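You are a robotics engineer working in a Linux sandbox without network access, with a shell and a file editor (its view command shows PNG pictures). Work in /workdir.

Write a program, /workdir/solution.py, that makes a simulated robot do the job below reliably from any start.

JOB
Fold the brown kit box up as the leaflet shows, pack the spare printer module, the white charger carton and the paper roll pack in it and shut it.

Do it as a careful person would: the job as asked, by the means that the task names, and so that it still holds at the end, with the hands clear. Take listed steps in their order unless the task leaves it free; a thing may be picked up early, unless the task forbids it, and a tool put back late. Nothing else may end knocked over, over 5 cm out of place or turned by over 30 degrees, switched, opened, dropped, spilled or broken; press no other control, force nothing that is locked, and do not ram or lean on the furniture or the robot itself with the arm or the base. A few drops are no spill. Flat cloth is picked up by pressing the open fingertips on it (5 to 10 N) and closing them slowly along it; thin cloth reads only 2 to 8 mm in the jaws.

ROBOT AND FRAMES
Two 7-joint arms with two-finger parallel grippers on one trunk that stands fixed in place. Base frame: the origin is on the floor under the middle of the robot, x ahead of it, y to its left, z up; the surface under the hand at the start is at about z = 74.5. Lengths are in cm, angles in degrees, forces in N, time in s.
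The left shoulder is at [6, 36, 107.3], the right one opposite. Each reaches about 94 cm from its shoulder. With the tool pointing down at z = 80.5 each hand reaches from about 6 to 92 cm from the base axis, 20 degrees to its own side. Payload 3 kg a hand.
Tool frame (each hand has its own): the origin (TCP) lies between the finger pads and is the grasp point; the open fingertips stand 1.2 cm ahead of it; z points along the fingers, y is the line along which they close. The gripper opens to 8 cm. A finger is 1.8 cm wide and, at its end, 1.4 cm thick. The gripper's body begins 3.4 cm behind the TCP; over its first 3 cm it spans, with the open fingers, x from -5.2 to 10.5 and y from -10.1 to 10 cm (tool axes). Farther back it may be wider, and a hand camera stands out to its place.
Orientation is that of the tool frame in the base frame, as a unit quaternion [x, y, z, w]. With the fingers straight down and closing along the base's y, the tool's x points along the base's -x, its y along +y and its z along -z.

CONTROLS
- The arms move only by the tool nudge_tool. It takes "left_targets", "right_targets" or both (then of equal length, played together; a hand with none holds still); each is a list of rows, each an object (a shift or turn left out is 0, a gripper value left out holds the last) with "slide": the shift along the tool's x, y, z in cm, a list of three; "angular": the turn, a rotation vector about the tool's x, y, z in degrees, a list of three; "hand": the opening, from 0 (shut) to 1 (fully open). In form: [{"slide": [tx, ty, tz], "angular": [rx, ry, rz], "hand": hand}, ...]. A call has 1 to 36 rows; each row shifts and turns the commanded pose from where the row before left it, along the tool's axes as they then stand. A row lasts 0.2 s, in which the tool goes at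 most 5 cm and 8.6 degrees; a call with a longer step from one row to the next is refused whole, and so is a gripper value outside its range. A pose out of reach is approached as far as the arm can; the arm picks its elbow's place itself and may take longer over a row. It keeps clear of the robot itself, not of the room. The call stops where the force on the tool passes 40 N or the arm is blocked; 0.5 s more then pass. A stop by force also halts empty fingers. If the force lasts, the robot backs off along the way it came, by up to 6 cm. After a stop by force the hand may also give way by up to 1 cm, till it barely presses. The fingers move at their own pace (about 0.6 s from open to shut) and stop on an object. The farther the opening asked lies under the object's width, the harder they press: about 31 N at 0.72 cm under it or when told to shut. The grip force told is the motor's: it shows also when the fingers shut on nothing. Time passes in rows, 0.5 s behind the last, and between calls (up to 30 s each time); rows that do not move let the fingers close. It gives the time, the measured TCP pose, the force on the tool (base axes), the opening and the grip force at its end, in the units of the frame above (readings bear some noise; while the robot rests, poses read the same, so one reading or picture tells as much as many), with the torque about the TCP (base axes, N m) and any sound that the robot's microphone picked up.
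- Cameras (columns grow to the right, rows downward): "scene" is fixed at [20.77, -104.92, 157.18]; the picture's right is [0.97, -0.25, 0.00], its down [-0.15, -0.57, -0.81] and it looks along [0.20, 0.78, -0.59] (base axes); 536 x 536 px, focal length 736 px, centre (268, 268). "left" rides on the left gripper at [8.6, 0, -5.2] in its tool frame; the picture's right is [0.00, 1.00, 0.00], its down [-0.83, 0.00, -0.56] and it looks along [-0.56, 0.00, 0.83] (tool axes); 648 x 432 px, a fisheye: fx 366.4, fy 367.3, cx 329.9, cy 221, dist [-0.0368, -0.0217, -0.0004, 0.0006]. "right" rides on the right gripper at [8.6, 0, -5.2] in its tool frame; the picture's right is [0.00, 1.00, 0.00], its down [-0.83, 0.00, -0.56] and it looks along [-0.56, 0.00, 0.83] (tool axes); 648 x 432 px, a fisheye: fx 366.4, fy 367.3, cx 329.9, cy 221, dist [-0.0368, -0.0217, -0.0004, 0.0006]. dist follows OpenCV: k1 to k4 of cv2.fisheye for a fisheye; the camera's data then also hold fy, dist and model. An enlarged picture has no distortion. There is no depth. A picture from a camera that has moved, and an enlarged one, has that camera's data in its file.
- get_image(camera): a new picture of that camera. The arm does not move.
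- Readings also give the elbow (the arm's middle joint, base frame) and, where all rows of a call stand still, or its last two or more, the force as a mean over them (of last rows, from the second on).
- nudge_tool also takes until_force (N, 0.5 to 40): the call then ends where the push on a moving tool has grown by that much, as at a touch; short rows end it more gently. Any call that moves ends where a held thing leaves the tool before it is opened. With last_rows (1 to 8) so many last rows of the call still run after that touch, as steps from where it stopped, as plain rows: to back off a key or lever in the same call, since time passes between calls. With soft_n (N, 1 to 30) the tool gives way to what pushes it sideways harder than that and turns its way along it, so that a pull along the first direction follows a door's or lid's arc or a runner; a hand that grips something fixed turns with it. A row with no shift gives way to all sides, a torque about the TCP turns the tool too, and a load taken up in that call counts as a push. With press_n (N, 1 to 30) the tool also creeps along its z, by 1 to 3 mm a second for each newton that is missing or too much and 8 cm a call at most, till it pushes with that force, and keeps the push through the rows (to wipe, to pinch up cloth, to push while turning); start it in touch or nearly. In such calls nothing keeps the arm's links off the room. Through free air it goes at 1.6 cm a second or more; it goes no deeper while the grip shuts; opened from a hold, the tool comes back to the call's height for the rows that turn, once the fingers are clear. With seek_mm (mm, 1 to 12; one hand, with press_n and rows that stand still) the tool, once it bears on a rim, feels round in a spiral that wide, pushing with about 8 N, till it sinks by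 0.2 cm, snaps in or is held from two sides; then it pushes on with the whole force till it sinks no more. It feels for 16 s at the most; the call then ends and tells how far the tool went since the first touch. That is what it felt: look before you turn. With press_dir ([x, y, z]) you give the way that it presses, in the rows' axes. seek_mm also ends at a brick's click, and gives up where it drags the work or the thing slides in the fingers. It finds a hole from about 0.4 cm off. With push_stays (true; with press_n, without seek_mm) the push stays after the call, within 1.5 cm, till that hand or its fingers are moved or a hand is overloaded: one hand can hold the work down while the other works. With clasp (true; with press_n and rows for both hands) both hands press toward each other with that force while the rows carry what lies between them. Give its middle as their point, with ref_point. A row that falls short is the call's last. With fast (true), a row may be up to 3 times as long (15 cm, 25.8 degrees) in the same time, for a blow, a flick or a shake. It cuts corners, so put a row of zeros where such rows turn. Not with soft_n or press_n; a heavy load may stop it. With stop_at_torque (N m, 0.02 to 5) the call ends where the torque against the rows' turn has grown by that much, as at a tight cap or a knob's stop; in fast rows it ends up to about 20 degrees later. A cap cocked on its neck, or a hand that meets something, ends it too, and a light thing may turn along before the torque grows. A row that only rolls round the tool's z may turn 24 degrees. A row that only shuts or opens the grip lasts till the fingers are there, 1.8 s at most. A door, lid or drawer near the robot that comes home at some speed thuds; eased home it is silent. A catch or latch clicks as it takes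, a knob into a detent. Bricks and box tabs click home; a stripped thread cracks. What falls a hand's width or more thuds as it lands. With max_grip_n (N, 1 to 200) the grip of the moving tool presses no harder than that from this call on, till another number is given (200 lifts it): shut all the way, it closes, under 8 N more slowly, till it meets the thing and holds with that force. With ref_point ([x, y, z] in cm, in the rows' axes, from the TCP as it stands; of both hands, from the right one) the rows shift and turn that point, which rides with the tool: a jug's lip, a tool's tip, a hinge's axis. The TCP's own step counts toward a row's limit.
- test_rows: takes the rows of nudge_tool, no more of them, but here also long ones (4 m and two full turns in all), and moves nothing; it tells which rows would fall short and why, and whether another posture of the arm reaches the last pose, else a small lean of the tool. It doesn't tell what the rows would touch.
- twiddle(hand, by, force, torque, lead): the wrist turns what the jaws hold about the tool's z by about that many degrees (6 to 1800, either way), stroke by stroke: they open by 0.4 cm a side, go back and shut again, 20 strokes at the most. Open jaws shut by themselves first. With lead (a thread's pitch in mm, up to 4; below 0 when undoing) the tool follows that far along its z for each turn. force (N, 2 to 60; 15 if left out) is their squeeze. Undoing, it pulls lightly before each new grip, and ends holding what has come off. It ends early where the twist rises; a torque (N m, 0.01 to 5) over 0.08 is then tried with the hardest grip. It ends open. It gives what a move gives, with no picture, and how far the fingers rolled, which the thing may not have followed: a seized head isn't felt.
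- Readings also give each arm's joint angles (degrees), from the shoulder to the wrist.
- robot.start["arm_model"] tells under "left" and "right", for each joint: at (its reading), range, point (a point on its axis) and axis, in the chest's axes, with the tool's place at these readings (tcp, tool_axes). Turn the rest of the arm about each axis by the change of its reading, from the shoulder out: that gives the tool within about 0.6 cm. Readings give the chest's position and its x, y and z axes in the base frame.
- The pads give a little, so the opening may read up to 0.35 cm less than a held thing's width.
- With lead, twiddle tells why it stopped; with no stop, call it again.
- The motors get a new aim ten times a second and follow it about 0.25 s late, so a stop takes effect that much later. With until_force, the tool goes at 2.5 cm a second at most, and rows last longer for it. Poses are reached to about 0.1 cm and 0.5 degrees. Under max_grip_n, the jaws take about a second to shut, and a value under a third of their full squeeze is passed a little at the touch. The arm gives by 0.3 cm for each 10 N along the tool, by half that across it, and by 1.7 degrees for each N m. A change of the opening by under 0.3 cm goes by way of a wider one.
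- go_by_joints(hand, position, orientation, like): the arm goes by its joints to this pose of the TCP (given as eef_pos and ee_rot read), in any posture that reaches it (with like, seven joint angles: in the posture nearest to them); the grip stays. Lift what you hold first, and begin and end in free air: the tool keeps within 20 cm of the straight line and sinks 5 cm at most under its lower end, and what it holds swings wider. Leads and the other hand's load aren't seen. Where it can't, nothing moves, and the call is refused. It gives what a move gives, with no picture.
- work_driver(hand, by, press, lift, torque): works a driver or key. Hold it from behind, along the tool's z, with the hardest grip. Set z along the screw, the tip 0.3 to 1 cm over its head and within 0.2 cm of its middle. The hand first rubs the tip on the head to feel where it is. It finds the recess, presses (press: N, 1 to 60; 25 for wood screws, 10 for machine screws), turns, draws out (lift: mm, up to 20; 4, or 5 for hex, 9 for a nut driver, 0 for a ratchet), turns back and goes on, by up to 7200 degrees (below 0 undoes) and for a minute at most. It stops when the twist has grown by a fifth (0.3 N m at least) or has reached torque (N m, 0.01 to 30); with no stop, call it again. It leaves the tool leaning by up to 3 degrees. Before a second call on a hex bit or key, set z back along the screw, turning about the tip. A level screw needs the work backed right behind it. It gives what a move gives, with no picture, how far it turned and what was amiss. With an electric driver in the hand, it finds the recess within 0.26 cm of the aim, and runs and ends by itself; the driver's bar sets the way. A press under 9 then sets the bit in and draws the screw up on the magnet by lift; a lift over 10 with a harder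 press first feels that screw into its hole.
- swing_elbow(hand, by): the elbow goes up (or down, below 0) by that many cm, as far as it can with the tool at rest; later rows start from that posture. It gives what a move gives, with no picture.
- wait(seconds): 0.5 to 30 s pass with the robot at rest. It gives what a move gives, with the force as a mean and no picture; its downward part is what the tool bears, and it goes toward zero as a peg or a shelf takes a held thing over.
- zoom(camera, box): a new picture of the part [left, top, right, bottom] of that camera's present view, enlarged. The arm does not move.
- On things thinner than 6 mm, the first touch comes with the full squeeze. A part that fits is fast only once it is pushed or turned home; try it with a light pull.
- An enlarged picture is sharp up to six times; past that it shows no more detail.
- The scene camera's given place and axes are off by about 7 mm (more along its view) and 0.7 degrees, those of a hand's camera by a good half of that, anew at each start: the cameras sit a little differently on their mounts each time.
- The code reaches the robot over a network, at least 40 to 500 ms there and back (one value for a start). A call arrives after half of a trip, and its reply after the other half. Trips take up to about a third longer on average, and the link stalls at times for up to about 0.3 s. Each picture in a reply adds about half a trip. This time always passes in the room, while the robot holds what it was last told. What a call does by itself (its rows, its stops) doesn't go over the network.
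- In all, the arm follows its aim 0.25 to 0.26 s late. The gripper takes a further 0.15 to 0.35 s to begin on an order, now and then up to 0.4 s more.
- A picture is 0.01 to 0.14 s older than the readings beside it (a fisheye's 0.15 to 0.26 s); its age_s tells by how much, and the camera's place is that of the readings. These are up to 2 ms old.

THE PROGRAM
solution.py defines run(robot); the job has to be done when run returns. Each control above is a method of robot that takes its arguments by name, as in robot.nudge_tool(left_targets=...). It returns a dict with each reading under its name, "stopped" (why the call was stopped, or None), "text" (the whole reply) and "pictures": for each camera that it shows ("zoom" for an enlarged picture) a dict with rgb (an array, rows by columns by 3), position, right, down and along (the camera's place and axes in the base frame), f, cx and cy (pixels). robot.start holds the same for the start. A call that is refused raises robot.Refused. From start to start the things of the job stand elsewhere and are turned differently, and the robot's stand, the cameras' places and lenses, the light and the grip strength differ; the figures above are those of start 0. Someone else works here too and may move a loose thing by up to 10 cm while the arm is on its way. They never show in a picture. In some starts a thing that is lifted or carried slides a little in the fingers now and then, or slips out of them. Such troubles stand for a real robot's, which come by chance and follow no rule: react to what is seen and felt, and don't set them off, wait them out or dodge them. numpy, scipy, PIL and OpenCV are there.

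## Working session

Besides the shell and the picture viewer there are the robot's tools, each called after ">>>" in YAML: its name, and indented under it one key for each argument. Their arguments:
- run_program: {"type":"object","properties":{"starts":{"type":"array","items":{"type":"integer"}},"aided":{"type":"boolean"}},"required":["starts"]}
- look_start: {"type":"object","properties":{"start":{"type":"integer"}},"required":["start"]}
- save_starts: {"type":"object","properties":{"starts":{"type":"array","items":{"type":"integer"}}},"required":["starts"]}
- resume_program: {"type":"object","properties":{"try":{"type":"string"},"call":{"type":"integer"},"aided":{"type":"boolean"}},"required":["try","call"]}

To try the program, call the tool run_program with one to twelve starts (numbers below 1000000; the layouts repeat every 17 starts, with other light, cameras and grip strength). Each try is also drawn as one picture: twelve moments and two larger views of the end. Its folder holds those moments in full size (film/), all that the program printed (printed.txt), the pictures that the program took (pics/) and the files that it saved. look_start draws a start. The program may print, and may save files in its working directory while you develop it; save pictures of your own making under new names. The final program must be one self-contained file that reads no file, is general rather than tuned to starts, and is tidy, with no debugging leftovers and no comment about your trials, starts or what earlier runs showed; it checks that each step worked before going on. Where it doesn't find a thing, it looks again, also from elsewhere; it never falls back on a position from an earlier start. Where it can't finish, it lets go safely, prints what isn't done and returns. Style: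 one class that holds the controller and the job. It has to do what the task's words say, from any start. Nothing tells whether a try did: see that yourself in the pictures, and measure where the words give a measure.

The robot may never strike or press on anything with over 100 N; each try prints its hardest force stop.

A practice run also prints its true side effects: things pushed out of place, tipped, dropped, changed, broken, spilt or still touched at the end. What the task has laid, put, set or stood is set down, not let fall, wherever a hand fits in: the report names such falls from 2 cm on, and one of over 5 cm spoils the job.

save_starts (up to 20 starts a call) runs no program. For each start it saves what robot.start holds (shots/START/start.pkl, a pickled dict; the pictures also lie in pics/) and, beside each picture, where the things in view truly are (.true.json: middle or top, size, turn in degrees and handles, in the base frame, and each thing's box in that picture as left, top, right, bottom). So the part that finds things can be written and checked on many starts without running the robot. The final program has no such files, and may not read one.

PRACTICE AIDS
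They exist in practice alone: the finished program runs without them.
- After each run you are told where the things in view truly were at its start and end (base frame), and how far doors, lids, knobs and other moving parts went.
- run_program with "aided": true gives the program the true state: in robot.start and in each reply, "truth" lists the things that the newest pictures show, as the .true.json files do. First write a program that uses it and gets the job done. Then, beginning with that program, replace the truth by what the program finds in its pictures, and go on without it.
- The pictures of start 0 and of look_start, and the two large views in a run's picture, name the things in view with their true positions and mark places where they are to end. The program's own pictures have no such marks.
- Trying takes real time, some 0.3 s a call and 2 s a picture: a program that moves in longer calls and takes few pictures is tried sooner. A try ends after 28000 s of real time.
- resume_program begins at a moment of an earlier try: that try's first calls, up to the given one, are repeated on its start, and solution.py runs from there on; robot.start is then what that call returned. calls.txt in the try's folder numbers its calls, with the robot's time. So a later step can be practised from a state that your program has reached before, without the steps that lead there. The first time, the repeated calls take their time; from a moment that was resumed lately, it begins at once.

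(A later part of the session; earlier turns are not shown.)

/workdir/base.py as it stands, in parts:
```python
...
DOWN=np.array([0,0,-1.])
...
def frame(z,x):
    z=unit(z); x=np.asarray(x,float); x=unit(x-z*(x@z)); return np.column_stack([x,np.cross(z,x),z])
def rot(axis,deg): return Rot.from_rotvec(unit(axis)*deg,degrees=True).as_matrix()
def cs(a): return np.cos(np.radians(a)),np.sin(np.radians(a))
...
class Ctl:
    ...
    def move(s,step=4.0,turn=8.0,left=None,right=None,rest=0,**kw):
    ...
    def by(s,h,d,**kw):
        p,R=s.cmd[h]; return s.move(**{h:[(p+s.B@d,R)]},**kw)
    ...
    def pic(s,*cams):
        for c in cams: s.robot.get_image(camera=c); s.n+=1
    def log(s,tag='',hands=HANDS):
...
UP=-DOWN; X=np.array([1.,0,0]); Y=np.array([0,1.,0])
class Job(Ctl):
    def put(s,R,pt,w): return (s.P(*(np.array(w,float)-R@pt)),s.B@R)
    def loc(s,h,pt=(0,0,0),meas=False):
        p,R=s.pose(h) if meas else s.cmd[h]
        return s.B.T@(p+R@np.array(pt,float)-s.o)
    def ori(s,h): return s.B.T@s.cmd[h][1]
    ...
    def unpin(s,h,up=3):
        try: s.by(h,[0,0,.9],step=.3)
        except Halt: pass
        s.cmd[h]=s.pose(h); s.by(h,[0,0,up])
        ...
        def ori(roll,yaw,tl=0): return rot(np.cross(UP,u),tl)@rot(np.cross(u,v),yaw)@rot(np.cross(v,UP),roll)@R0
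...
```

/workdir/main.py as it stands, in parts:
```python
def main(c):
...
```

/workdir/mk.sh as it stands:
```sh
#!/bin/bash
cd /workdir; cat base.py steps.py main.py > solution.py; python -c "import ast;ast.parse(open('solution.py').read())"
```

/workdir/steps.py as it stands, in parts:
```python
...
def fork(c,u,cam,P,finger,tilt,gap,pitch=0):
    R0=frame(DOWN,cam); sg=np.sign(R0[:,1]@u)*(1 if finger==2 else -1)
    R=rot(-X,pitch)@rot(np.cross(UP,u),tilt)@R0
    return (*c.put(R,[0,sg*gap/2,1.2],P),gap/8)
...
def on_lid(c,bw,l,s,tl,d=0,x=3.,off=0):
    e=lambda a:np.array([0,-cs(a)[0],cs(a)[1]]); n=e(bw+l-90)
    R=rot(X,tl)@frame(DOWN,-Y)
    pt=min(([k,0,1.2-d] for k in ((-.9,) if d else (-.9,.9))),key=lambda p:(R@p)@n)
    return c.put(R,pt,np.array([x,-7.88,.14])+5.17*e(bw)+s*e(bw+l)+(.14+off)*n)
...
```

```bash
cd /workdir && cat steps.py && cat main.py
```

```text
def side(c,w,h,sx,lean):
    u=X*sx; dy=5.5 if w=='left' else -5.5; H=[9.66*sx,dy,.14]; RH=rot(np.cross(UP,-u),lean)@frame(DOWN,-u)
    c.fly(**{w:c.put(frame(DOWN,u),[0,0,0],[17*sx,dy*2,12]),h:c.put(RH,[0,0,0],[-6*sx,-dy,12])})
    c.pin(h,-5*sx,-dy*.8,RH,n=22); c.log('pin')
    c.peel(w,H,u,5.05,tilt=20,N=6,lead=.1)
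    c.arc(w,H,u,(4.3,4.2),np.linspace(40,161,16),(20,28),hold=8); c.log('arc')
    c.arc(w,H,u,(4.2,4.6),np.linspace(135,75,5),(28,15)); c.log('back')
    c.by(w,[2*sx,dy,8]); c.unpin(h,10); c.log('free')
def sides(c):
    side(c,'left','right',-1,15)
    c.find()
    R=frame(DOWN,Y)
    c.move(right=[(np.array([48,-40,95.]),c.cmd['right'][1])])
    c.fly(left=(*c.put(R,[0,0,0],[-9.8,0,3.5]),.4))
    c.move(left=[(*c.cmd['left'],0)],rest=3); c.log('pinch')
    p,R=c.cmd['left']
    c.move(left=[(p+[0,-6,0],rot(UP,-2)@R)],step=1.5,turn=3,rest=1); c.log('moved')
    c.move(left=[(*c.cmd['left'],.4)],rest=3); c.by('left',[0,0,10]); c.find(); c.log('free')
    side(c,'right','left',1,0)
def ear(c,h,sx,sy,top=156):
    H=np.array([9.66*sx,7.55*sy,1.3])
    def at(a,off=0,r=4.0):
        d=np.array([-sx*cs(a)[1],sy*cs(a)[0],0]); b=max(a,45); n=np.array([sx*cs(b)[0],sy*cs(b)[1],0]); m=np.array([sx*cs(a)[0],sy*cs(a)[1],0])
        R=rot(np.cross(UP,n),np.interp(a,[30,90,130],[10,6,0]))@frame(DOWN,n)
        return c.put(R,[0,0,1.2],H+r*d+m*(1.04+off))
    c.fly(z=10,**{h:(*at(0,4.2),0)})
    c.move(**{h:[at(a) for a in np.linspace(0,top,12)]},step=1.2,rest=15); c.log('ear',[h])
    c.move(**{h:[at(a) for a in (130,110,90,75,60)]},step=1.5); c.log('back',[h])
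    R=frame(DOWN,X*sx); E=[-.9,0,1.2]
    c.by(h,[0,0,5.5])
    c.move(**{h:[c.put(R,E,[12.5*sx,5*sy,7]),c.put(R,E,[12.5*sx,5*sy,3.8]),c.put(R,E,[11*sx,5*sy,3.8])]})
    c.by(h,[-2*sx,0,0],step=.3,until_force=2.5); c.log('nudge',[h])
    c.by(h,[1.5*sx,0,0],step=.5); c.log('nudged',[h])
def front_ears(c):
    c.move(left=[c.put(frame(DOWN,-X),[0,0,0],[-8,18,14])])
    c.pin('right',0,-17,frame(DOWN,-Y),1,14); c.log('pin')
    ear(c,'left',-1,1); ear(c,'left',1,1)
    c.by('left',[0,0,8]); c.log('ears')
    c.unpin('right',8)
def chain(t,f,d):
    e=lambda a:np.array([0,*cs(a)])
    return np.array([0,7.88,.14])+5.12*e(t)+.7*e(t+f/2)+d*e(t+f)+.14*e(t+f-90)
def front_up(c):
    h='left'; E=[-.9,0,1.2]
    c.pin('right',4,-10.,rot(-X,.5)@frame(DOWN,-X),1,20); c.log('pin')
    c.peel(h,[0,7.88,.14],Y,10.77,tilt=0,N=5,top=30,lead=.1)
    R=lambda tl:rot(-X,tl)@frame(DOWN,Y)
    for seg in ([(25,20,4.7,3),(35,25,4.3,10),(50,32,4,15)],[(65,40,3.7,15),(80,48,3.5,15)],[(88,58,3.5,15),(88,75,3.5,15)],[(88,92,3.5,15)]):
        c.move(left=[c.put(R(tl),E,chain(t,f,d)) for t,f,d,tl in seg],step=1.2,rest=1); c.log(str(seg[-1]),[h])
    c.move(left=[c.put(R(15),E,chain(t,f,d)) for t,f,d in ((80,65,3.5),(60,50,3.5),(38,30,3.5))],step=1.5); c.log('rest',[h])
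    c.by(h,[0,2,5]); c.log()

def fork(c,u,cam,P,finger,tilt,gap,pitch=0):
    R0=frame(DOWN,cam); sg=np.sign(R0[:,1]@u)*(1 if finger==2 else -1)
    R=rot(-X,pitch)@rot(np.cross(UP,u),tilt)@R0
    return (*c.put(R,[0,sg*gap/2,1.2],P),gap/8)
def roll_over(c):
    h='left'; x=-3.3
    f=lambda y,z,t,g=4.3:fork(c,Y,-X,[x,y,z],1,t,g)
    c.fly(z=13,left=f(15.5,7.2,20)); c.log('fork',[h])
    for seg in ([f(11,8,20),f(8,8.4,20)],[f(6.5,7.7,20),f(5.2,6.6,20),f(4.3,5.4,20)],[f(4.1,4.2,12)],[f(4,2.8,5)],[f(3.9,1.1,0)]):
        c.move(left=seg,step=1,rest=1); c.log('roll',[h])
    for g in (3.2,2.2,1.4):
        c.move(left=[f(8.2-g,1.1,0,g)],step=.3,rest=3); c.log(f'g{g}',[h])
    c.move(left=[f(7.55,1.1,0,0)],rest=4); c.log('shut',[h]); print(c.r['left_opening'])
    c.move(left=[(*c.cmd[h],.4)],rest=4); c.log('open',[h])
def hold_front(c,n=22):
    h='left'; R=frame(DOWN,-X)
    c.fly(z=9,left=(*c.put(R,[0,0,1.2],[-5,7.55,2.0]),.45))
    c.move(left=[(*c.cmd[h],0)],rest=3); c.log('pinch',[h])
def bear(c,n=22):
    c.still('left',8,push_stays=True,**c.press('left',DOWN,n)); c.log('bear',['left'])
def back_ear(c,sx,top=156):
    h='left' if sx<0 else 'right'; sy=-1; H=np.array([9.66*sx,7.55*sy,2.6])
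    def at(a,off=0,r=3.6):
        d=np.array([-sx*cs(a)[1],sy*cs(a)[0],0]); b=np.clip(a,80,120) if sx<0 else 85; n=np.array([sx*cs(b)[0],sy*cs(b)[1],0]); m=np.array([sx*cs(a)[0],sy*cs(a)[1],0])
        return c.put(frame(DOWN,n*sx),[0,0,1.2],H+r*d+m*(.14+.9*cs(a-b)[0]+2.1*abs(cs(a-b)[1])+off))
    c.fly(z=9,**{h:(*at(0,3.3),0)})
    c.move(**{h:[at(a) for a in np.linspace(0,top,12)]},step=1.2,rest=15); c.log('ear',[h])
    c.move(**{h:[at(a) for a in (130,110,90,75,60)]},step=1.5); c.log('back',[h])
def carry(c,x,y,yaw,h='left'):
    """slides the pinched box to this place"""
    tip(c,0); pt,R=c.grip; pt=pt+UP*.1; c.o=np.array([x,y,74.5]); c.B=rot(UP,yaw)
    c.move(**{h:[(c.P(*pt),c.B@R)]},step=1.5,turn=3,rest=2); c.log('carried',[h])
def back_wall(c):
    h='right'; H=np.array([3.5,-7.88,.14]); u=-Y
    R=lambda tl:rot(X,tl)@frame(DOWN,Y)
    def at(t,tl,r=24.3,d=2.6): return c.put(R(tl),[.9,0,1.2-d],H+r*(cs(t)[0]*u+cs(t)[1]*UP))
    c.fly(right=(*at(6.5,40,28),.25))
    pt,Q=c.loc('left'),c.ori('left'); piv=np.array([0,8,0])
    tip=lambda a:(c.P(*(piv+rot(-X,a)@(pt-piv)+UP*.5)),c.B@rot(-X,a)@Q)
    c.move(left=[tip(0),tip(9)],turn=2,rest=2); c.log('tipped')
    c.move(right=[at(6.5,40)],step=1,rest=1); c.log('under')
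    c.move(left=[tip(0)],turn=2,rest=2); bear(c)
    c.move(right=[at(t,40) for t in (15,25,35)],step=1.5,rest=1); c.log('arc',[h])
    c.move(right=[at(t,tl) for t,tl in ((45,40),(55,35),(65,30))],step=1.5,rest=1); c.log('arc',[h])
    c.move(right=[at(t,tl) for t,tl in ((75,25),(85,20),(95,15),(102,15))],step=1.5,rest=15); c.log('arc')
    c.move(right=[at(t,tl) for t,tl in ((90,18),(75,25),(60,30),(45,40),(35,40))],step=2,rest=1); c.log('back',[h])
    c.by(h,[0,-5,0]); c.by(h,[0,0,12]); c.log('free',[h])
def flatten(c):
    h='right'; R=frame(DOWN,-Y); H=np.array([0,-7.88,.3])
    at=lambda t:c.put(R,[.9,0,1.2],H+14.6*(-cs(t)[0]*Y+cs(t)[1]*UP))
    c.fly(z=18,right=(*at(60),.5))
    c.move(right=[at(t) for t in (45,30,18)],step=1.5,rest=1); c.log('flat',[h])
    c.move(right=[at(t) for t in (25,40)],step=1.5,rest=1); c.log('up',[h])
def tip(c,a):
    if not hasattr(c,'grip'): c.grip=(c.B.T@(c.cmd['left'][0]-c.o)*[1,1,0]+UP*3.2,frame(DOWN,-X))
    pt,Q=c.grip; piv=np.array([0,8,0])
    at=lambda a,up:(c.P(*(piv+rot(-X,a)@(pt-piv)+UP*up)),c.B@rot(-X,a)@Q)
    c.move(left=[at(0,.1),at(a,.1)] if a else [at(0,.1)],turn=2,rest=2); c.log('tip',['left'])
def push_over(c,H,u,cam):
    h='right'; f=lambda r,z,t:fork(c,u,cam,H+u*r+UP*z,2,t,5.)
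    c.move(right=[f(2.2,3.8,0),f(0,3.8,-8),f(-2.2,3.3,-10)],step=.8,rest=1); c.log('over',[h])
    c.move(right=[f(-3.6,2.2,-7),f(-4.4,1.2,-4)],step=.6,rest=15); c.log('down',[h])
    c.move(right=[f(-3.5,3,-4),f(-1,5,-4),f(.5,7,0),f(.5,12,0)],step=1.5,rest=1); c.log('off',[h])
def wing(c,H,u,cam,zh=2.0,pitch=10):
    h='right'; H=np.array(H,float)
    def at(t,z=zh,D=2.2,gap=None,out=0):
        T=rot(-X,pitch)@rot(np.cross(UP,u),t)
        return (*c.put(T@frame(DOWN,cam),[0,0,1.2+D],H+UP*z+u*out+Y*.25),gap)
    tip(c,7)
    c.fly(right=at(30,8,gap=1,out=1.3)); c.move(right=[at(30,out=1.3),at(30)],step=1,rest=1); c.log('on',[h])
    c.move(right=[at(30,gap=0)],rest=4); c.log('shut',[h]); print(c.r['right_opening'])
    c.move(right=[at(t) for t in (15,0,-15,-30)],turn=5,rest=1); c.log('roll',[h])
    c.move(right=[at(0),at(15),at(15,gap=5/8)],turn=6,rest=3)
    tip(c,0); bear(c,26)
    push_over(c,H,u,cam)
def on_lid(c,bw,l,s,tl,d=0,x=3.,off=0):
    e=lambda a:np.array([0,-cs(a)[0],cs(a)[1]]); n=e(bw+l-90)
    R=rot(X,tl)@frame(DOWN,-Y)
    pt=min(([k,0,1.2-d] for k in ((-.9,) if d else (-.9,.9))),key=lambda p:(R@p)@n)
    return c.put(R,pt,np.array([x,-7.88,.14])+5.17*e(bw)+s*e(bw+l)+(.14+off)*n)
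def raise_lid(c,edge):
    h='right'; tip(c,9)
    p,R=on_lid(c,9,5,edge,35,3)
    c.fly(right=(p-c.B@Y*4,R,.3)); c.move(right=[(p,R)],step=1,rest=1); c.log('under',[h])
    tip(c,0); bear(c)
    c.move(right=[on_lid(c,b,.65*b,edge,35,3) for b in (15,24,33)],step=1.5,rest=1); c.log('arc',[h])
    c.move(right=[on_lid(c,b,.65*b,edge-3,35) for b in (42,51,60)],step=1.5,rest=1); c.log('arc',[h])
def shut(c):
    h='right'; raise_lid(c,14.8)
    c.move(right=[on_lid(c,*a) for a in ((42,27,11.8,35),(25,15,11.8,45))],step=2,rest=1); c.log('rest',[h])
    tip(c,0); c.move(left=[(*c.cmd['left'],.4)],rest=4)
    R=rot(-X,42)@frame(DOWN,Y); E=[.9,0,1.2]
    c.move(left=[c.put(c.ori('left'),E,[-4,7.5,8]),(*c.put(R,E,[-4,7.65,7]),.2)],step=2,rest=1); c.hold('left',18); c.log('block')
    for w in ([(42,27,11.8,35),(60,36,11.8,35),(72,36,9,42),(84,38,6.5,45)],):
        c.move(right=[on_lid(c,*a) for a in w],step=1,rest=1); c.log(str(w[-1]))
    shut2(c)
def shut2(c):
    h='right'; R=rot(-X,42)@frame(DOWN,Y); at=lambda y,z:c.put(R,[-.9,0,1.2],[-2,y,z])
    c.move(right=[on_lid(c,89,45,6,40)],step=1,rest=1); c.log('45')
    c.unpin('left',.5); c.move(left=[at(12.5,8.5)]); c.log('left off')
    c.move(right=[on_lid(c,89,60,6,25),on_lid(c,89,69,6,15)],step=.6,rest=1); c.log('low')
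    for y in (8,7,5.8):
        c.move(left=[at(y,8.5)],step=.6,rest=1); c.log(f'fold {y}')
    c.move(left=[at(6.1,6.7)],right=[on_lid(c,89,78,6,12)],step=.3,rest=1); c.log('tuck')
    c.move(left=[at(9,7.5),at(11,11)],step=1,rest=1); c.log('out')
    c.move(left=[c.put(R,[.9,0,1.2],[-2,5,10])]); c.by('left',[0,0,-5.5],step=.4,until_force=15); c.log('home')
    c.by('right',[0,0,3],step=.5); c.by('left',[0,0,3],step=.5,rest=3); c.log('up')
    c.move(right=[(c.cmd[h][0]+[0,-10,22],c.cmd[h][1])],left=[(c.cmd['left'][0]+[0,10,10],c.cmd['left'][1])],rest=10); c.log('away')
    c.r=c.robot.wait(seconds=20); c.log('wait')
def main(c):
    c.quiet=("ear","side","front","inner","top")
    c.grip=(c.loc('left')*[1,1,0]+UP*3.05,frame(DOWN,-X))
    c.by('right',[0,0,9])
    wing(c,[-9.2,-22,0],-X,-Y)
    c.quiet+=('wing',)
    shut(c)
    c.pic('scene','right')
```

```bash
cd /workdir && ls pics | head -80; ls runs | tail -5; cat runs/052_start0/printed.txt | tail -32; tail -30 runs/052_start0/calls.txt | cut -c1-120
```

```text
leaf.png
maps.png
o1.png
o2.png
scenes0.png
scenes1.png
v.png
048_start0
049_start0
050_start0
051_start0
052_start0
#2 424 tip l[-5.07  7.91  3.21] F[0.4 0.2 0.1] box[0.  0.  1.3] 176 t7 llw=92 l=6 lf=62 
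#5 432 on r[-10.72 -21.1    5.12] F[-0.6 -0.3  0.3] box[-0.   0.1  1.3] 176 t6 l=6 lf=62 
#6 434 shut r[-10.69 -21.08   5.13] F[1.3 0.7 0.4] box[-0.2 -0.   1.1] 175 t6 bw=-3 l=6 lf=62 rlw=58 
0.26
#7 438 roll r[ -7.46 -21.05   5.05] F[-4.7 -1.1  1. ] box[0.3 0.3 1.1] 178 t6 bw=-4 l=8 lf=62 rlw=117 
#9 444 tip l[-5.11  7.65  3.26] F[0.3 0.4 0.3] box[-0.   0.1  0.3] 176 t1 bw=1 l=7 lf=62 rlw=60 
#10 447 bear l[-5.06  7.6   2.96] F[-5.   4.5 22.2] ERR0.7,1 box[0.  0.  0.1] 176 t0 bw=1 l=7 lf=62 rlw=60 
#11 449 over r[ -4.27 -21.91   4.26] F[-4.  -0.9  0.2] box[0.3 0.1 0.1] 177 t0 llw=92 l=5 lf=62 rlw=121 
#12 454 down r[ -2.04 -21.89   2.51] F[ 0.1 -0.6  2.6] box[0.3 0.1 0.2] 178 t0 llw=92 lf=62 rlw=162 
#13 457 off r[ -6.9  -21.94  13.48] F[ 0.3  0.2 -0.1] box[0.3 0.1 0.2] 177 t0 l=5 lf=62 rlw=92 
#14 459 tip l[-5.03  8.09  2.93] F[-2.1 -0.9  6.6] box[0.1 0.2 1.3] 176 t8 l=6 lf=62 
#17 465 under r[  3.34 -27.43   2.57] F[-0.6 -3.3  1.8] box[0.1 0.2 1.2] 176 t8 l=12 lf=103 
#18 467 tip l[-4.98  7.77  2.91] F[-0.2  3.5  6.6] box[0.1 0.2 0.1] 176 t0 l=16 lf=81 
#19 469 bear l[-4.98  7.75  2.9 ] F[-5.2  6.3 21.1] box[0.1 0.2 0.1] 176 t0 l=16 lf=81 
#20 472 arc r[  2.9  -20.67  13.08] F[-0.2 -0.1  0.6] box[0.2 0.2 0.2] 176 t0 bw=31 l=23 lf=62 
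#21 475 arc r[  3.04 -10.36  17.06] F[-0.3 -1.2 -0.3] box[0.2 0.2 0.2] 176 t0 bw=62 l=34 lf=62 
#22 478 rest r[  2.92 -23.26  10.45] F[ 0.2 -1.2  0.4] box[0.2 0.1 0.2] 176 t0 bw=26 l=15 lf=62 
#23 479 tip l[-4.98  7.68  2.92] F[ 0.1 -0.   1. ] box[0.1 0.2 0.2] 176 t0 bw=27 l=14 lf=62 
#27 489 block l[-4.08  7.76  6.89] F[-4.  -0.9 15.3] r[  2.93 -23.2   10.38] F[ 0.  -0.4  0.2] box[0.1 0.2 0.2] 176 t0 bw=27 l=14 lf=62 
#28 494 (84, 38, 6.5, 45) l[-4.03  7.76  6.84] F[-1.9 -1.5 15.7] r[ 2.77 -6.51 11.39] F[-0.4 -0.7  2.4] box[0.2 0.2 0.1] 176 t0 bw=84 l=37 lf=62 
#29 495 45 l[-4.03  7.78  6.84] F[-1.9 -1.8 17. ] r[ 2.83 -5.38 10.41] F[-1.4 -1.6  1. ] box[0.2 0.2 0.2] 176 t0 bw=90 l=39 lf=62 
#32 499 left off l[-2.12 13.9   8.67] F[-0.4 -0.  -0.5] r[ 2.85 -5.39 10.39] F[ 0.1 -0.7  0.2] box[0.2 0.4 0.2] 176 t0 bw=90 l=37 lf=62 
#33 501 low l[-2.11 13.94  8.64] F[ 0.4  0.2 -0.4] r[ 2.91 -3.74  8.95] F[-0.7 -0.   1.7] box[0.1 0.8 0.1] 177 t0 bw=90 l=60 lf=62 
#34 503 fold 8 l[-1.85  9.43  8.68] F[-0.1 -0.  -0.4] r[ 2.91 -3.75  8.92] F[-0.1 -0.9  2. ] box[0.1 0.8 0.1] 177 t0 bw=90 l=60 lf=62 
#35 504 fold 7 l[-1.92  8.52  8.82] F[ 1.6  2.7 -1.5] r[ 2.92 -3.88  9.11] F[-2.3 -4.8  7.4] box[0.1 0.8 0.1] 177 t0 bw=90 l=57 lf=72 
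#36 506 fold 5.8 l[-1.9   7.38  8.6 ] F[-0.2  3.9 -2. ] r[ 2.93 -4.    9.31] F[-3.6 -8.7 12.3] ERR0.8,0 box[0.1 0.9 0.1] 177 t0 bw=90 l=54 lf=90 
#37 508 tuck l[-1.91  7.76  6.86] F[ 0.6  6.3 -6.5] r[ 2.99 -3.47  8.9 ] F[ -5.4 -10.8  22.1] ERR1.1,0 box[0.2 1.  0.1] 177 t0 bw=90 l=60 lf=93 
#38 511 out l[-1.89 12.44 11.23] F[-0.   1.5 -0.7] r[ 2.92 -3.3   8.28] F[ 0.5 -1.2  6.4] box[0.2 1.  0.1] 177 t0 bw=90 l=68 lf=16 
STOP stopped in row 2 (right hand): the force on the tool passed its limit at 40 N (the readings are from after the stop); the commanded pose is now the measured one
#39 512  l[-1.81 11.02 11.39] F[ 0.4  0.  -1.1] r[ 3.02 -3.87  8.67] F[-2.3  0.5  4.4] ERR1.1,0 box[0.2 1.  0.1] 177 t0 bw=87 l=66 lf=26 stop
HALT
190 446.6 s nudge_tool
191 449.3 s nudge_tool
192 453.9 s nudge_tool
193 457.0 s nudge_tool
194 459.3 s nudge_tool
195 462.2 s nudge_tool
196 463.2 s nudge_tool
197 464.9 s nudge_tool
198 467.0 s nudge_tool
199 469.3 s nudge_tool
200 472.4 s nudge_tool
201 475.1 s nudge_tool
202 477.5 s nudge_tool
203 478.8 s nudge_tool
204 480.9 s nudge_tool
205 485.1 s nudge_tool
206 486.8 s nudge_tool
207 488.7 s nudge_tool
208 494.1 s nudge_tool
209 495.4 s nudge_tool
210 496.9 s nudge_tool
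211 497.8 s nudge_tool
212 498.9 s nudge_tool
213 500.7 s nudge_tool
214 503.2 s nudge_tool
215 504.5 s nudge_tool
216 506.0 s nudge_tool
217 508.3 s nudge_tool
218 510.9 s nudge_tool
219 512.0 s nudge_tool
```

View /workdir/start0/pics/000_scene.png

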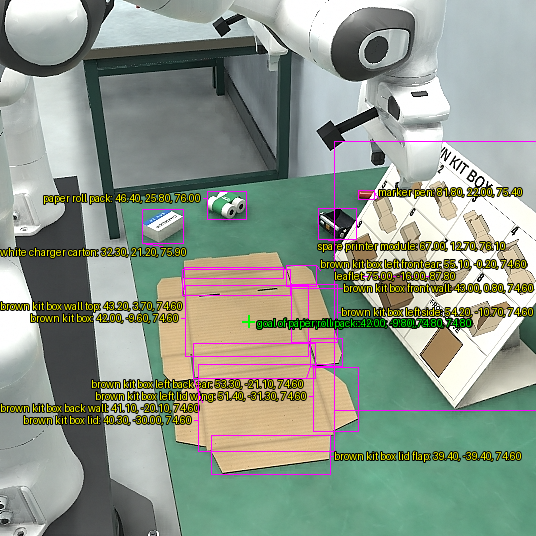

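View /workdir/pics/leaf.png

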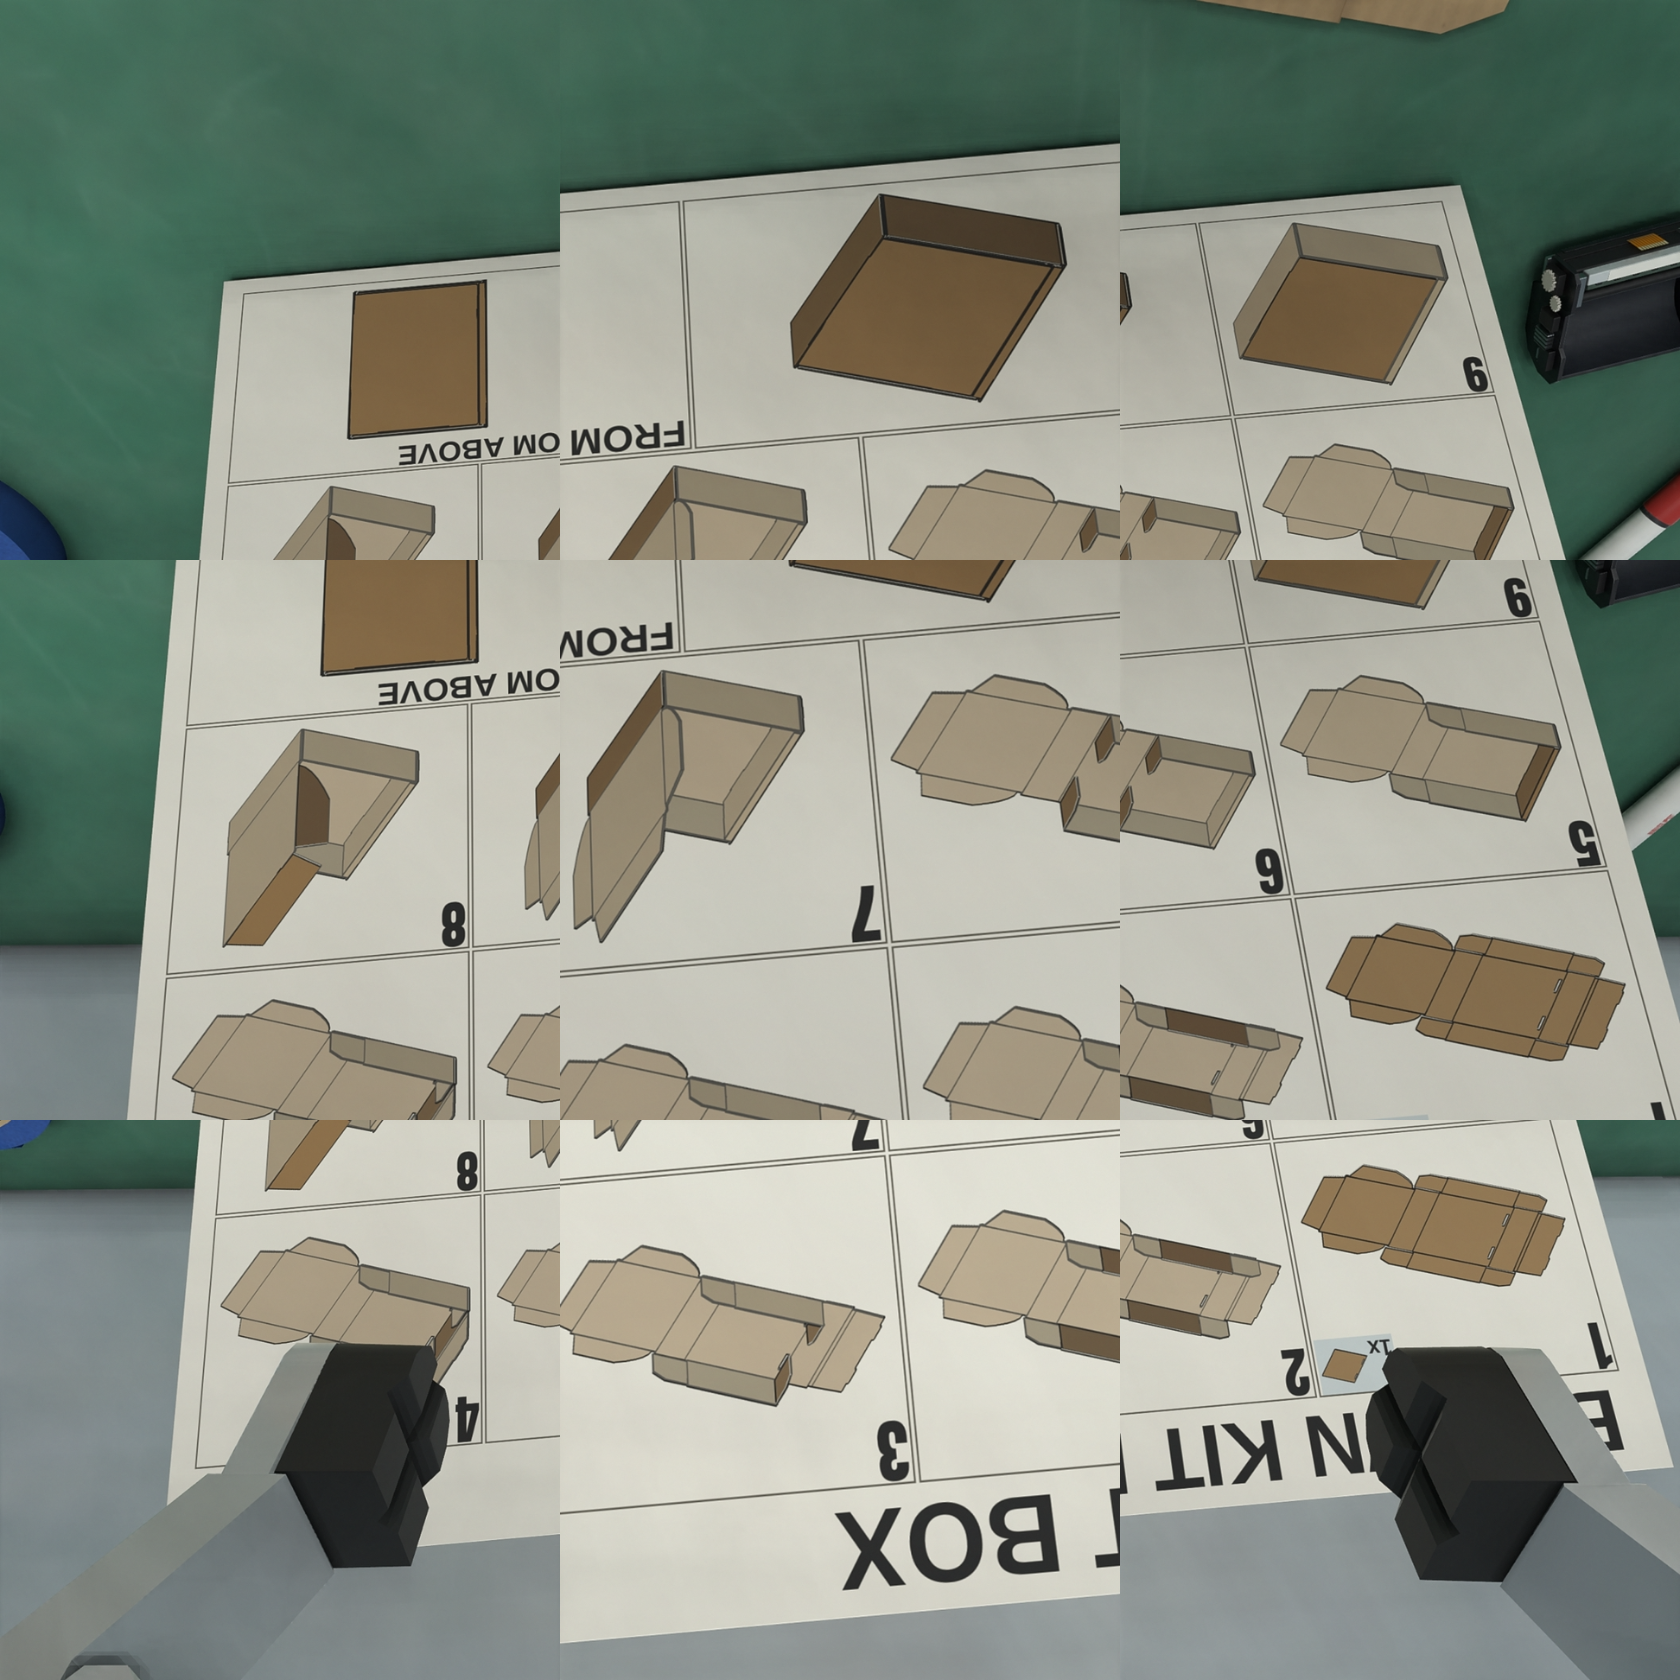

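```bash
cd /workdir && tail -22 runs/051_start0/printed.txt; python3 -c "
import json
t=json.load(open('shots/0/pics/000_scene.true.json')) if __import__('os').path.exists('shots/0/pics/000_scene.true.json') else None
print(json.dumps(t)[:3500])"; ls shots/0 shots/0/pics
```

```text
#1 470 tip l[-5.12  8.    2.92] F[ 0.6 -1.6  4. ] box[-0.1  0.1  1.3] 177 t8 l=5 lf=95 rlw=92 
#4 476 under r[  3.06 -27.36   2.61] F[ 1.1 -0.6  0.3] box[-0.1  0.2  1.3] 177 t8 llw=92 l=6 lf=108 rlw=92 
#5 478 tip l[-5.14  7.59  2.9 ] F[0.2 2.2 4.1] box[-0.1 -0.   0.2] 177 t0 llw=92 l=10 lf=95 rlw=92 
#6 480 bear l[-5.14  7.56  2.89] F[-5.4  4.6 20.8] box[-0.1 -0.   0.1] 177 t0 llw=92 l=10 lf=95 rlw=92 
#7 484 arc r[  3.09 -21.02  13.33] F[ 0.5  0.2 -1.2] box[-0.1 -0.   0.2] 177 t0 bw=32 llw=92 l=23 lf=95 rlw=92 
#8 486 arc r[  3.32 -10.51  17.  ] F[ 0.4 -2.3 -0.6] box[-0.1 -0.   0.2] 177 t0 bw=63 llw=92 l=33 lf=95 rlw=92 
#9 489 rest r[  3.14 -23.53  10.35] F[0.5 0.  0.8] box[-0.1 -0.   0.2] 177 t0 bw=27 llw=92 l=14 lf=95 rlw=92 
#10 490 tip l[-5.1   7.54  2.87] F[-1.5 -0.1  6.5] box[0.  0.  0.1] 177 t0 bw=27 llw=92 l=14 lf=95 rlw=92 
#11 493 let go l[-5.11  7.55  2.87] F[-0.3  0.   0.2] r[  3.18 -23.5   10.34] F[-0.  -0.2 -0.1] box[-0.1 -0.   0.1] 177 t0 bw=27 llw=92 l=14 lf=95 rlw=92 
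#14 501 block l[-4.22  7.84  6.89] F[-2.3 -0.4 16.1] r[  3.15 -23.55  10.35] F[-0.2 -0.3 -0.1] box[-0.1 -0.   0.2] 177 t0 bw=27 llw=92 l=13 lf=95 rlw=92 
#15 506 (84, 38, 6.5, 45) l[-4.2   7.83  6.89] F[-2.4 -2.1 20. ] r[ 3.12 -6.95 11.42] F[-0.2 -1.5  0.8] box[-0.1 -0.   0.2] 177 t0 bw=82 llw=92 l=38 lf=95 rlw=92 
#16 508 (89, 60, 8.5, 25) l[-4.19  7.95  6.87] F[-2.9  1.6 19.7] r[ 3.26 -2.42 10.87] F[-0.1 -1.6  1. ] box[0.  0.  0.4] 177 t2 bw=90 llw=92 l=55 lf=95 rlw=92 
#19 512 left off l[-4.14 15.83 11.17] F[ 0.2  0.1 -0.8] r[ 3.27 -2.39 10.89] F[ 0.9 -1.  -0.3] box[-0.   0.3  0.1] 178 t0 bw=90 llw=92 l=53 lf=95 rlw=92 
#20 513 back l[-4.16 15.79 11.18] F[-0.1 -0.1  0.2] r[ 3.2  -2.48 10.3 ] F[0.3 0.2 1.7] box[-0.   0.4  0.1] 178 t0 bw=90 llw=92 l=57 lf=95 rlw=92 
#21 515 tuck l[-4.16 15.77 11.21] F[-0.   0.6 -0.8] r[ 3.29 -1.91  8.52] F[1.  0.1 1.7] box[-0.   0.4  0.1] 178 t0 bw=90 llw=92 l=72 lf=95 stop
#22 516 home l[-4.16 15.77 11.21] F[-0.5  0.2 -0.1] r[ 3.27 -1.61  8.46] F[-0.2 -0.4  1.3] ERR0.3,3 box[-0.1  1.   0.1] 179 t0 bw=88 llw=92 l=75 lf=95 stop
#23 519 press l[-4.17 15.78 11.22] F[0.  0.1 0.1] r[ 3.15 -1.74  6.5 ] F[-0.3  1.   4.4] ERR0.4,4 box[-0.   0.9  0.1] 179 t0 bw=88 llw=92 l=95 lf=95 
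#24 521 up l[-4.15 15.77 11.21] F[-0.  -0.1 -0.5] r[ 3.21 -1.72  8.98] F[ 0.1 -0.9  0.5] ERR0.3,4 box[0.  1.1 0.1] 179 t0 bw=86 llw=92 l=74 lf=95 
#25 525 away l[-4.7  26.17 21.11] F[ 0.1 -0.2  0. ] r[  3.76 -10.14  31.92] F[-0.1 -0.2  0.3] ERR1.7,4 box[0.  1.2 0.1] 179 t0 bw=51 llw=92 l=51 lf=95 rlw=92 
{"time_s": 0.0, "things": [{"name": "brown kit box", "centre": [42.0, -9.6, 74.6], "size": [19.3, 15.8, 0.3], "yaw": 175.0, "tilt": 0, "foot_top_z": [74.5, 74.8], "box": [185, 285, 308, 356]}, {"name": "spare printer module", "centre": [67.0, 12.7, 76.1], "size": [7.1, 5.6, 3.2], "yaw": 109.0, "tilt": 0, "foot_top_z": [74.5, 77.7], "box": [318, 208, 356, 239]}, {"name": "brown kit box inside", "top": [42.0, -9.8, 74.8], "size": [16.6, 12.1], "yaw": 175.0}, {"name": "white charger carton", "centre": [32.3, 21.2, 75.9], "size": [7.0, 4.5, 2.8], "yaw": -143.0, "tilt": 0, "foot_top_z": [74.5, 77.3], "box": [142, 209, 183, 243]}, {"name": "paper roll pack", "centre": [46.4, 25.8, 76.0], "size": [5.7, 6.0, 3.0], "yaw": 125.0, "tilt": 0, "foot_top_z": [74.5, 77.5], "box": [207, 191, 246, 219]}, {"name": "leaflet", "centre": [75.0, -16.0, 87.8], "size": [42.0, 19.3, 26.5], "yaw": -83.0, "tilt": 0, "foot_top_z": [74.5, 101.0], "box": [334, 141, 536, 410]}, {"name": "brown kit box left back ear", "centre": [53.3, -21.1, 74.6], "handles": [[52.1, -23.2, 74.6]], "moves": "turns", "axis": [-1.0, 0.09, 0.0], "pivot": [53.6, -18.2, 74.6], "now": 0.0, "shut_open": [90.0, 0.0], "box": [310, 338, 342, 366]}, {"name": "brown kit box left side", "centre": [54.2, -10.7, 74.6], "moves": "turns", "axis": [-0.09, -1.0, 0.0], "pivot": [51.7, -10.5, 74.6], "now": 0.0, "shut_open": [90.0, 0.0], "box": [291, 284, 337, 342]}, {"name": "brown kit box left lid wing", "centre": [51.4, -31.3, 74.6], "handles":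 [[52.8, -32.6, 74.6]], "moves": "turns", "axis": [-0.09, -1.0, 0.0], "pivot": [49.4, -30.8, 74.6], "now": 0.0, "shut_open": [90.0, 0.0], "box": [313, 367, 358, 431]}, {"name": "brown kit box back wall", "centre": [41.1, -20.1, 74.6], "moves": "turns", "axis": [-1.0, 0.09, 0.0], "pivot": [41.4, -17.5, 74.6], "now": -0.0, "shut_open": [90.0, 0.0], "box": [193, 343, 315, 378]}, {"name": "brown kit box left front ear", "centre": [55.1, -0.2, 74.6], "handles": [[54.3, 2.1, 74.6]], "moves": "turns", "axis": [1.0, -0.09, 0.0], "pivot": [54.9, -3.2, 74.6], "now": -0.0, "shut_open": [90.0, 0.0], "box": [286, 265, 316, 286]}, {"name": "marker pen", "centre": [81.8, 22.0, 75.4], "size": [13.5, 2.0, 1.8], "yaw": 160.0, "tilt": 0, "foot_top_z": [74.5, 76.3], "box": [358, 190, 374, 199]}, {"name": "brown kit box lid", "centre": [40.3, -30.0, 74.6], "moves": "turns", "axis": [-1.0, 0.09, 0.0], "pivot": [40.9, -22.6, 74.6], "now": 0.0, "shut_open": [90.0, 0.0], "box": [198, 364, 334, 451]}, {"name": "brown kit box front wall", "centre": [43.0, 0.8, 74.6], "moves": "turns", "axis": [1.0, -0.09, 0.0], "pivot": [42.7, -1.8, 74.6], "now": -0.0, "shut_open": [90.0, 0.0], "box": [182, 269, 290, 295]}, {"name": "brown kit box lid flap", "centre": [39.4, -39.4, 74.6], "handles": [[39.3, -40.8, 74.6]], "moves": "turns", "axis": [-1.0, 0.09, 0.0], "pivot": [39.6, -37.3, 74.6], "now": 0.0, "shut_open": [90.0, 0.0], "box": [211, 435, 330, 474]}, {"name": "brown kit box wall top", "centre": [43.2, 3.7, 74.6], "moves": "turns", "axis": [1.0, -0.09, 0.0], "pivot": [43.2, 3.3, 74.6], "now": -0.0, "shut_open": [90.0, 0.0], "box": [184, 267, 283, 278]}]}
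shots/0:
pics
start.pkl

shots/0/pics:
000_left.json
000_left.png
000_left.true.json
000_right.json
000_right.png
000_right.true.json
000_scene.json
000_scene.png
000_scene.true.json
```

```bash
cd /workdir
python3 - <<'E'
s=open('steps.py').read()
i=s.index('def shut2(c):')
s=s[:i]+'''def on_flap(c,al,lf,d,tl=27,g=4.,x=-2.):
    e=lambda a:np.array([0,*cs(a)])
    return fork(c,Y,-X,np.array([x,-7.88,5.31])+14.8*e(al)+d*e(al-lf)+.14*e(al-lf+90),2,tl,g)
def shut2(c):
    h='right'
    c.move(right=[on_lid(c,89,42,4.5,45)],step=1,rest=1); c.log('45')
    c.unpin('left',.5); c.by('left',[0,7,3]); c.log('left off')
    c.move(right=[on_lid(c,89,62,4.5,45)],step=.4,rest=1); c.log('low')
    p=on_flap(c,45,62,3)
    c.move(left=[(p[0]+c.B@[0,6,-1],)+p[1:],(p[0]+c.B@[0,2,0],p[1])],rest=1); c.log('above')
    c.move(left=[on_flap(c,a,62,3) for a in (38,31,23)],step=1,rest=1); c.log('catch')
    R=c.ori(h); E=[-.9,0,1.2]
    c.by(h,[0,-.7,1.2],step=.6)
    R=rot(X,-30)@frame(DOWN,-Y); R=rot(X,30)@frame(DOWN,-Y)
    c.move(right=[c.put(R,E,[3,-9.5,7.5]),c.put(R,E,[3,-9.5,4.2]),c.put(R,E,[3,-8.02,4.2])],step=1,rest=1); c.log('stop')
    for a in ((23,80,2.8),(22,95,2.6),(21,106,2.5),(17,106,2.5),(13,105,2.5)):
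        c.move(left=[on_flap(c,*a)],step=.4,rest=1); c.log(str(a))
    sg=np.sign(c.ori('left')[:,1]@Y); P=c.loc('left',[0,-sg*2,1.2]); print(P)
    c.move(left=[fork(c,Y,-X,P,1,10,4),fork(c,Y,-X,P-UP*.8,1,-4,4)],turn=4,rest=1); c.log('rolled')
    c.by('left',[0,0,-3],step=.3,until_force=10); c.log('home')
    c.by('left',[0,0,4],step=.3,rest=3); c.log('up')
    c.by('right',[0,-3,0],step=.5,rest=3); c.log('off')
    c.move(right=[(c.cmd[h][0]+[0,-10,22],c.cmd[h][1])],left=[(c.cmd['left'][0]+[0,10,10],c.cmd['left'][1])],rest=10); c.log('away')
    c.r=c.robot.wait(seconds=30); c.log('wait')
'''
s=s.replace("R=rot(X,-30)@frame(DOWN,-Y); R=rot(X,30)","R=rot(X,30)")
open('steps.py','w').write(s)
open('main.py','w').write('''def main(c):
    c.quiet=("ear","side","front","inner","top","wing")
    shut2(c)
    c.pic('scene','left')
''')
E
./mk.sh; python3 -c "
exec(open('/workdir/base.py').read())
print(rot(X,30)@frame(DOWN,-Y))"
```

```text
[[ 0.        -1.         0.       ]
 [-0.8660254  0.         0.5      ]
 [-0.5        0.        -0.8660254]]
```

>>> resume_program:
  try: "052_start0"
  call: 208
  aided: true

```text
start 0: the program ran to its end; ended at 566 s after 22 calls; force stops 0; side effects: none; picture: runs/053_start0/film.png
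truly, at the start (base frame, cm): brown kit box middle [42.0, -9.6, 74.6], turned 175.0 degrees; spare printer module middle [67.0, 12.7, 76.1], turned 109.0 degrees; brown kit box inside top [42.0, -9.8, 74.8], turned 175.0 degrees; white charger carton middle [32.3, 21.2, 75.9], turned -143.0 degrees; paper roll pack middle [46.4, 25.8, 76.0], turned 125.0 degrees; leaflet middle [75.0, -16.0, 87.8], turned -83.0 degrees; brown kit box left back ear middle [53.3, -21.1, 74.6], turned to 0.0 degrees (shut 90.0, open 0.0); brown kit box left side middle [54.2, -10.7, 74.6], turned to 0.0 degrees (shut 90.0, open 0.0); brown kit box left lid wing middle [51.4, -31.3, 74.6], turned to 0.0 degrees (shut 90.0, open 0.0); brown kit box back wall middle [41.1, -20.1, 74.6], turned to -0.0 degrees (shut 90.0, open 0.0); brown kit box left front ear middle [55.1, -0.2, 74.6], turned to -0.0 degrees (shut 90.0, open 0.0); marker pen middle [81.8, 22.0, 75.4], turned 160.0 degrees; brown kit box lid middle [40.3, -30.0, 74.6], turned to 0.0 degrees (shut 90.0, open 0.0); brown kit box front wall middle [43.0, 0.8, 74.6], turned to -0.0 degrees (shut 90.0, open 0.0); brown kit box lid flap middle [39.4, -39.4, 74.6], turned to 0.0 degrees (shut 90.0, open 0.0); brown kit box wall top middle [43.2, 3.7, 74.6], turned to -0.0 degrees (shut 90.0, open 0.0)
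truly, at the end (base frame, cm): brown kit box middle [46.6, 5.7, 74.6], turned -163.0 degrees; spare printer module middle [67.0, 12.7, 76.1], turned 109.0 degrees; brown kit box inside top [46.7, 5.5, 74.8], turned -163.0 degrees; white charger carton middle [32.3, 21.2, 75.9], turned -143.0 degrees; paper roll pack middle [46.4, 25.8, 76.0], turned 125.0 degrees; brown kit box wall top middle [44.5, 13.0, 79.7], turned to 93.9 degrees (shut 90.0, open 0.0); brown kit box front wall middle [44.4, 13.3, 77.2], turned to 89.5 degrees (shut 90.0, open 0.0); brown kit box inner wall middle [44.6, 12.6, 77.2], turned to 85.3 degrees (shut 90.0, open 0.0); brown kit box lid flap middle [50.9, -8.6, 92.5], turned to 83.7 degrees (shut 90.0, open 0.0); brown kit box left side middle [55.9, 8.4, 77.2], turned to 89.9 degrees (shut 90.0, open 0.0); brown kit box left lid wing middle [59.0, -3.9, 85.6], turned to 92.0 degrees (shut 90.0, open 0.0); brown kit box left back ear middle [55.4, 0.2, 77.2], turned to 85.8 degrees (shut 90.0, open 0.0); brown kit box right side middle [37.4, 2.9, 77.2], turned to 90.4 degrees (shut 90.0, open 0.0); brown kit box lid middle [50.7, -8.2, 84.6], turned to 36.1 degrees (shut 90.0, open 0.0); brown kit box right lid wing middle [41.5, -9.1, 85.6], turned to 91.8 degrees (shut 90.0, open 0.0); brown kit box right back ear middle [42.3, -3.6, 77.2], turned to 87.7 degrees (shut 90.0, open 0.0)
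truly, parts that move: brown kit box left back ear turns from 90 (shut) to 0 (open) degrees: 0 at the start, 0 to 91.4 on the way, 85.8 at the end; brown kit box left side turns from 90 (shut) to 0 (open) degrees: 0 at the start, 0 to 90 on the way, 89.9 at the end; brown kit box left lid wing turns from 90 (shut) to 0 (open) degrees: 0 at the start, 0 to 92.3 on the way, 92 at the end; brown kit box back wall turns from 90 (shut) to 0 (open) degrees: -0 at the start, -4.5 to 90.5 on the way, 35.3 at the end; brown kit box left front ear turns from 90 (shut) to 0 (open) degrees: -0 at the start, -0 to 89.9 on the way, 89.6 at the end; brown kit box lid turns from 90 (shut) to 0 (open) degrees: 0 at the start, 0 to 81.1 on the way, 36.1 at the end; brown kit box front wall turns from 90 (shut) to 0 (open) degrees: -0 at the start, -0 to 90.4 on the way, 89.5 at the end; brown kit box lid flap turns from 90 (shut) to 0 (open) degrees: 0 at the start, 0 to 156 on the way, 83.7 at the end
#1 496 45 l[-4.23  7.54  6.83] F[-1.4 -3.7 17.2] r[ 3.05 -6.74  9.09] F[ 1.4 -1.3  2.7] box[0.  0.  0.1] 176 t0 bw=90 l=37 lf=62 
#4 499 left off l[-4.38 14.57 10.57] F[0.4 0.3 0.1] r[ 3.06 -6.62  9.09] F[ 0.2 -2.1  2.6] box[-0.   0.4  0.1] 176 t0 bw=90 l=35 lf=62 
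#5 501 low l[-4.35 14.54 10.58] F[-0.6 -0.3  0. ] r[ 3.01 -4.37  9.18] F[-0.4 -0.7  0.8] box[-0.1  3.4  0.1] 177 t0 bw=90 l=26 lf=62 
#6 505 above l[-1.71  6.44 16.94] F[0.2 2.5 2.1] r[ 3.1 -4.6  9.3] F[-0.9 -6.8  5.6] box[-0.2  4.   0.1] 178 t0 bw=90 l=11 lf=74 
#7 507 catch l[-1.73  7.15 11.73] F[-3.2  6.3 12.7] r[ 3.09 -4.65  9.03] F[ 0.3 -6.9 -2.9] box[-0.4  4.5  0.1] 179 t0 bw=78 l=34 lf=97 
#9 512 stop l[-1.88  7.04 11.35] F[0.8 1.  3.2] r[ 2.92 -9.42  4.84] F[-0.   0.1 -0.4] box[-0.4  4.4  0.1] 179 t0 bw=66 l=48 lf=92 
#10 514 (23, 80, 2.8) l[-1.93  6.22 10.81] F[1.2 0.8 3.5] r[ 2.94 -9.44  4.84] F[ 0.1 -0.2  0.5] box[-0.4  4.4  0.1] 179 t0 bw=55 l=60 lf=92 
#11 515 (22, 95, 2.6) l[-1.9   5.59 10.37] F[1.3 0.5 3.5] r[ 2.94 -9.44  4.84] F[ 0.7 -0.4  1. ] box[-0.4  4.4  0.1] 179 t0 bw=47 l=68 lf=92 
#12 516 (21, 106, 2.5) l[-1.93  5.2  10.18] F[1.8 0.6 2.3] r[ 2.94 -9.44  4.84] F[-0.3  0.2  0.5] box[-0.5  4.4  0.1] 179 t0 bw=43 l=71 lf=93 
#13 518 (17, 106, 2.5) l[-1.79  5.08  9.66] F[ 0.6 -1.1 15.1] r[ 2.93 -9.44  4.85] F[-0.   0.2  0.9] box[-0.5  4.4  0.1] 179 t0 bw=40 l=75 lf=94 
#14 519 (13, 105, 2.5) l[-1.93  5.39  8.29] F[-0.8  1.   6.3] r[ 2.94 -9.44  4.85] F[-0.7  0.3  0.2] box[-0.5  4.4  0.1] 179 t0 bw=31 l=81 lf=107 
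[-2.          3.02931684  7.95187461]
#15 522 rolled l[-2.06  5.03  8.5 ] F[0.5 2.1 1.2] r[ 2.94 -9.49  4.89] F[ 0.3 -1.7  0.6] box[-0.7  4.7  0.5] -179 t3 bw=31 l=65 lf=156 
#16 524 home l[-2.08  5.08  5.45] F[ 0.1 -0.1 -0.1] r[ 2.9  -9.41  4.84] F[ 0.3 -0.1  0.5] box[-4.1  6.8  0.1] -163 t0 bw=35 l=36 
#17 528 up l[-2.    4.99  9.65] F[-0.  -0.   0.2] r[ 2.91 -9.43  4.84] F[-0.1 -0.2 -0.1] box[-4.1  6.8  0.1] -163 t0 bw=35 l=36 lf=84 
#18 531 off l[-2.    4.99  9.64] F[-0.4  0.   0. ] r[  2.95 -12.44   4.86] F[-0.5 -0.1  0.1] box[-4.1  6.8  0.1] -163 t0 bw=35 l=36 lf=84 
#19 535 away l[-2.55 14.91 19.71] F[-0.   0.   0.1] r[  3.65 -22.46  27.13] F[-0.1  0.  -0. ] box[-4.1  6.8  0.1] -163 t0 l=36 lf=84 
#19 566 wait l[-2.55 14.91 19.71] F[-0.  0.  0.] r[  3.65 -22.46  27.13] F[ 0. -0. -0.] box[-4.1  6.8  0.1] -163 t0 l=36 lf=84
```

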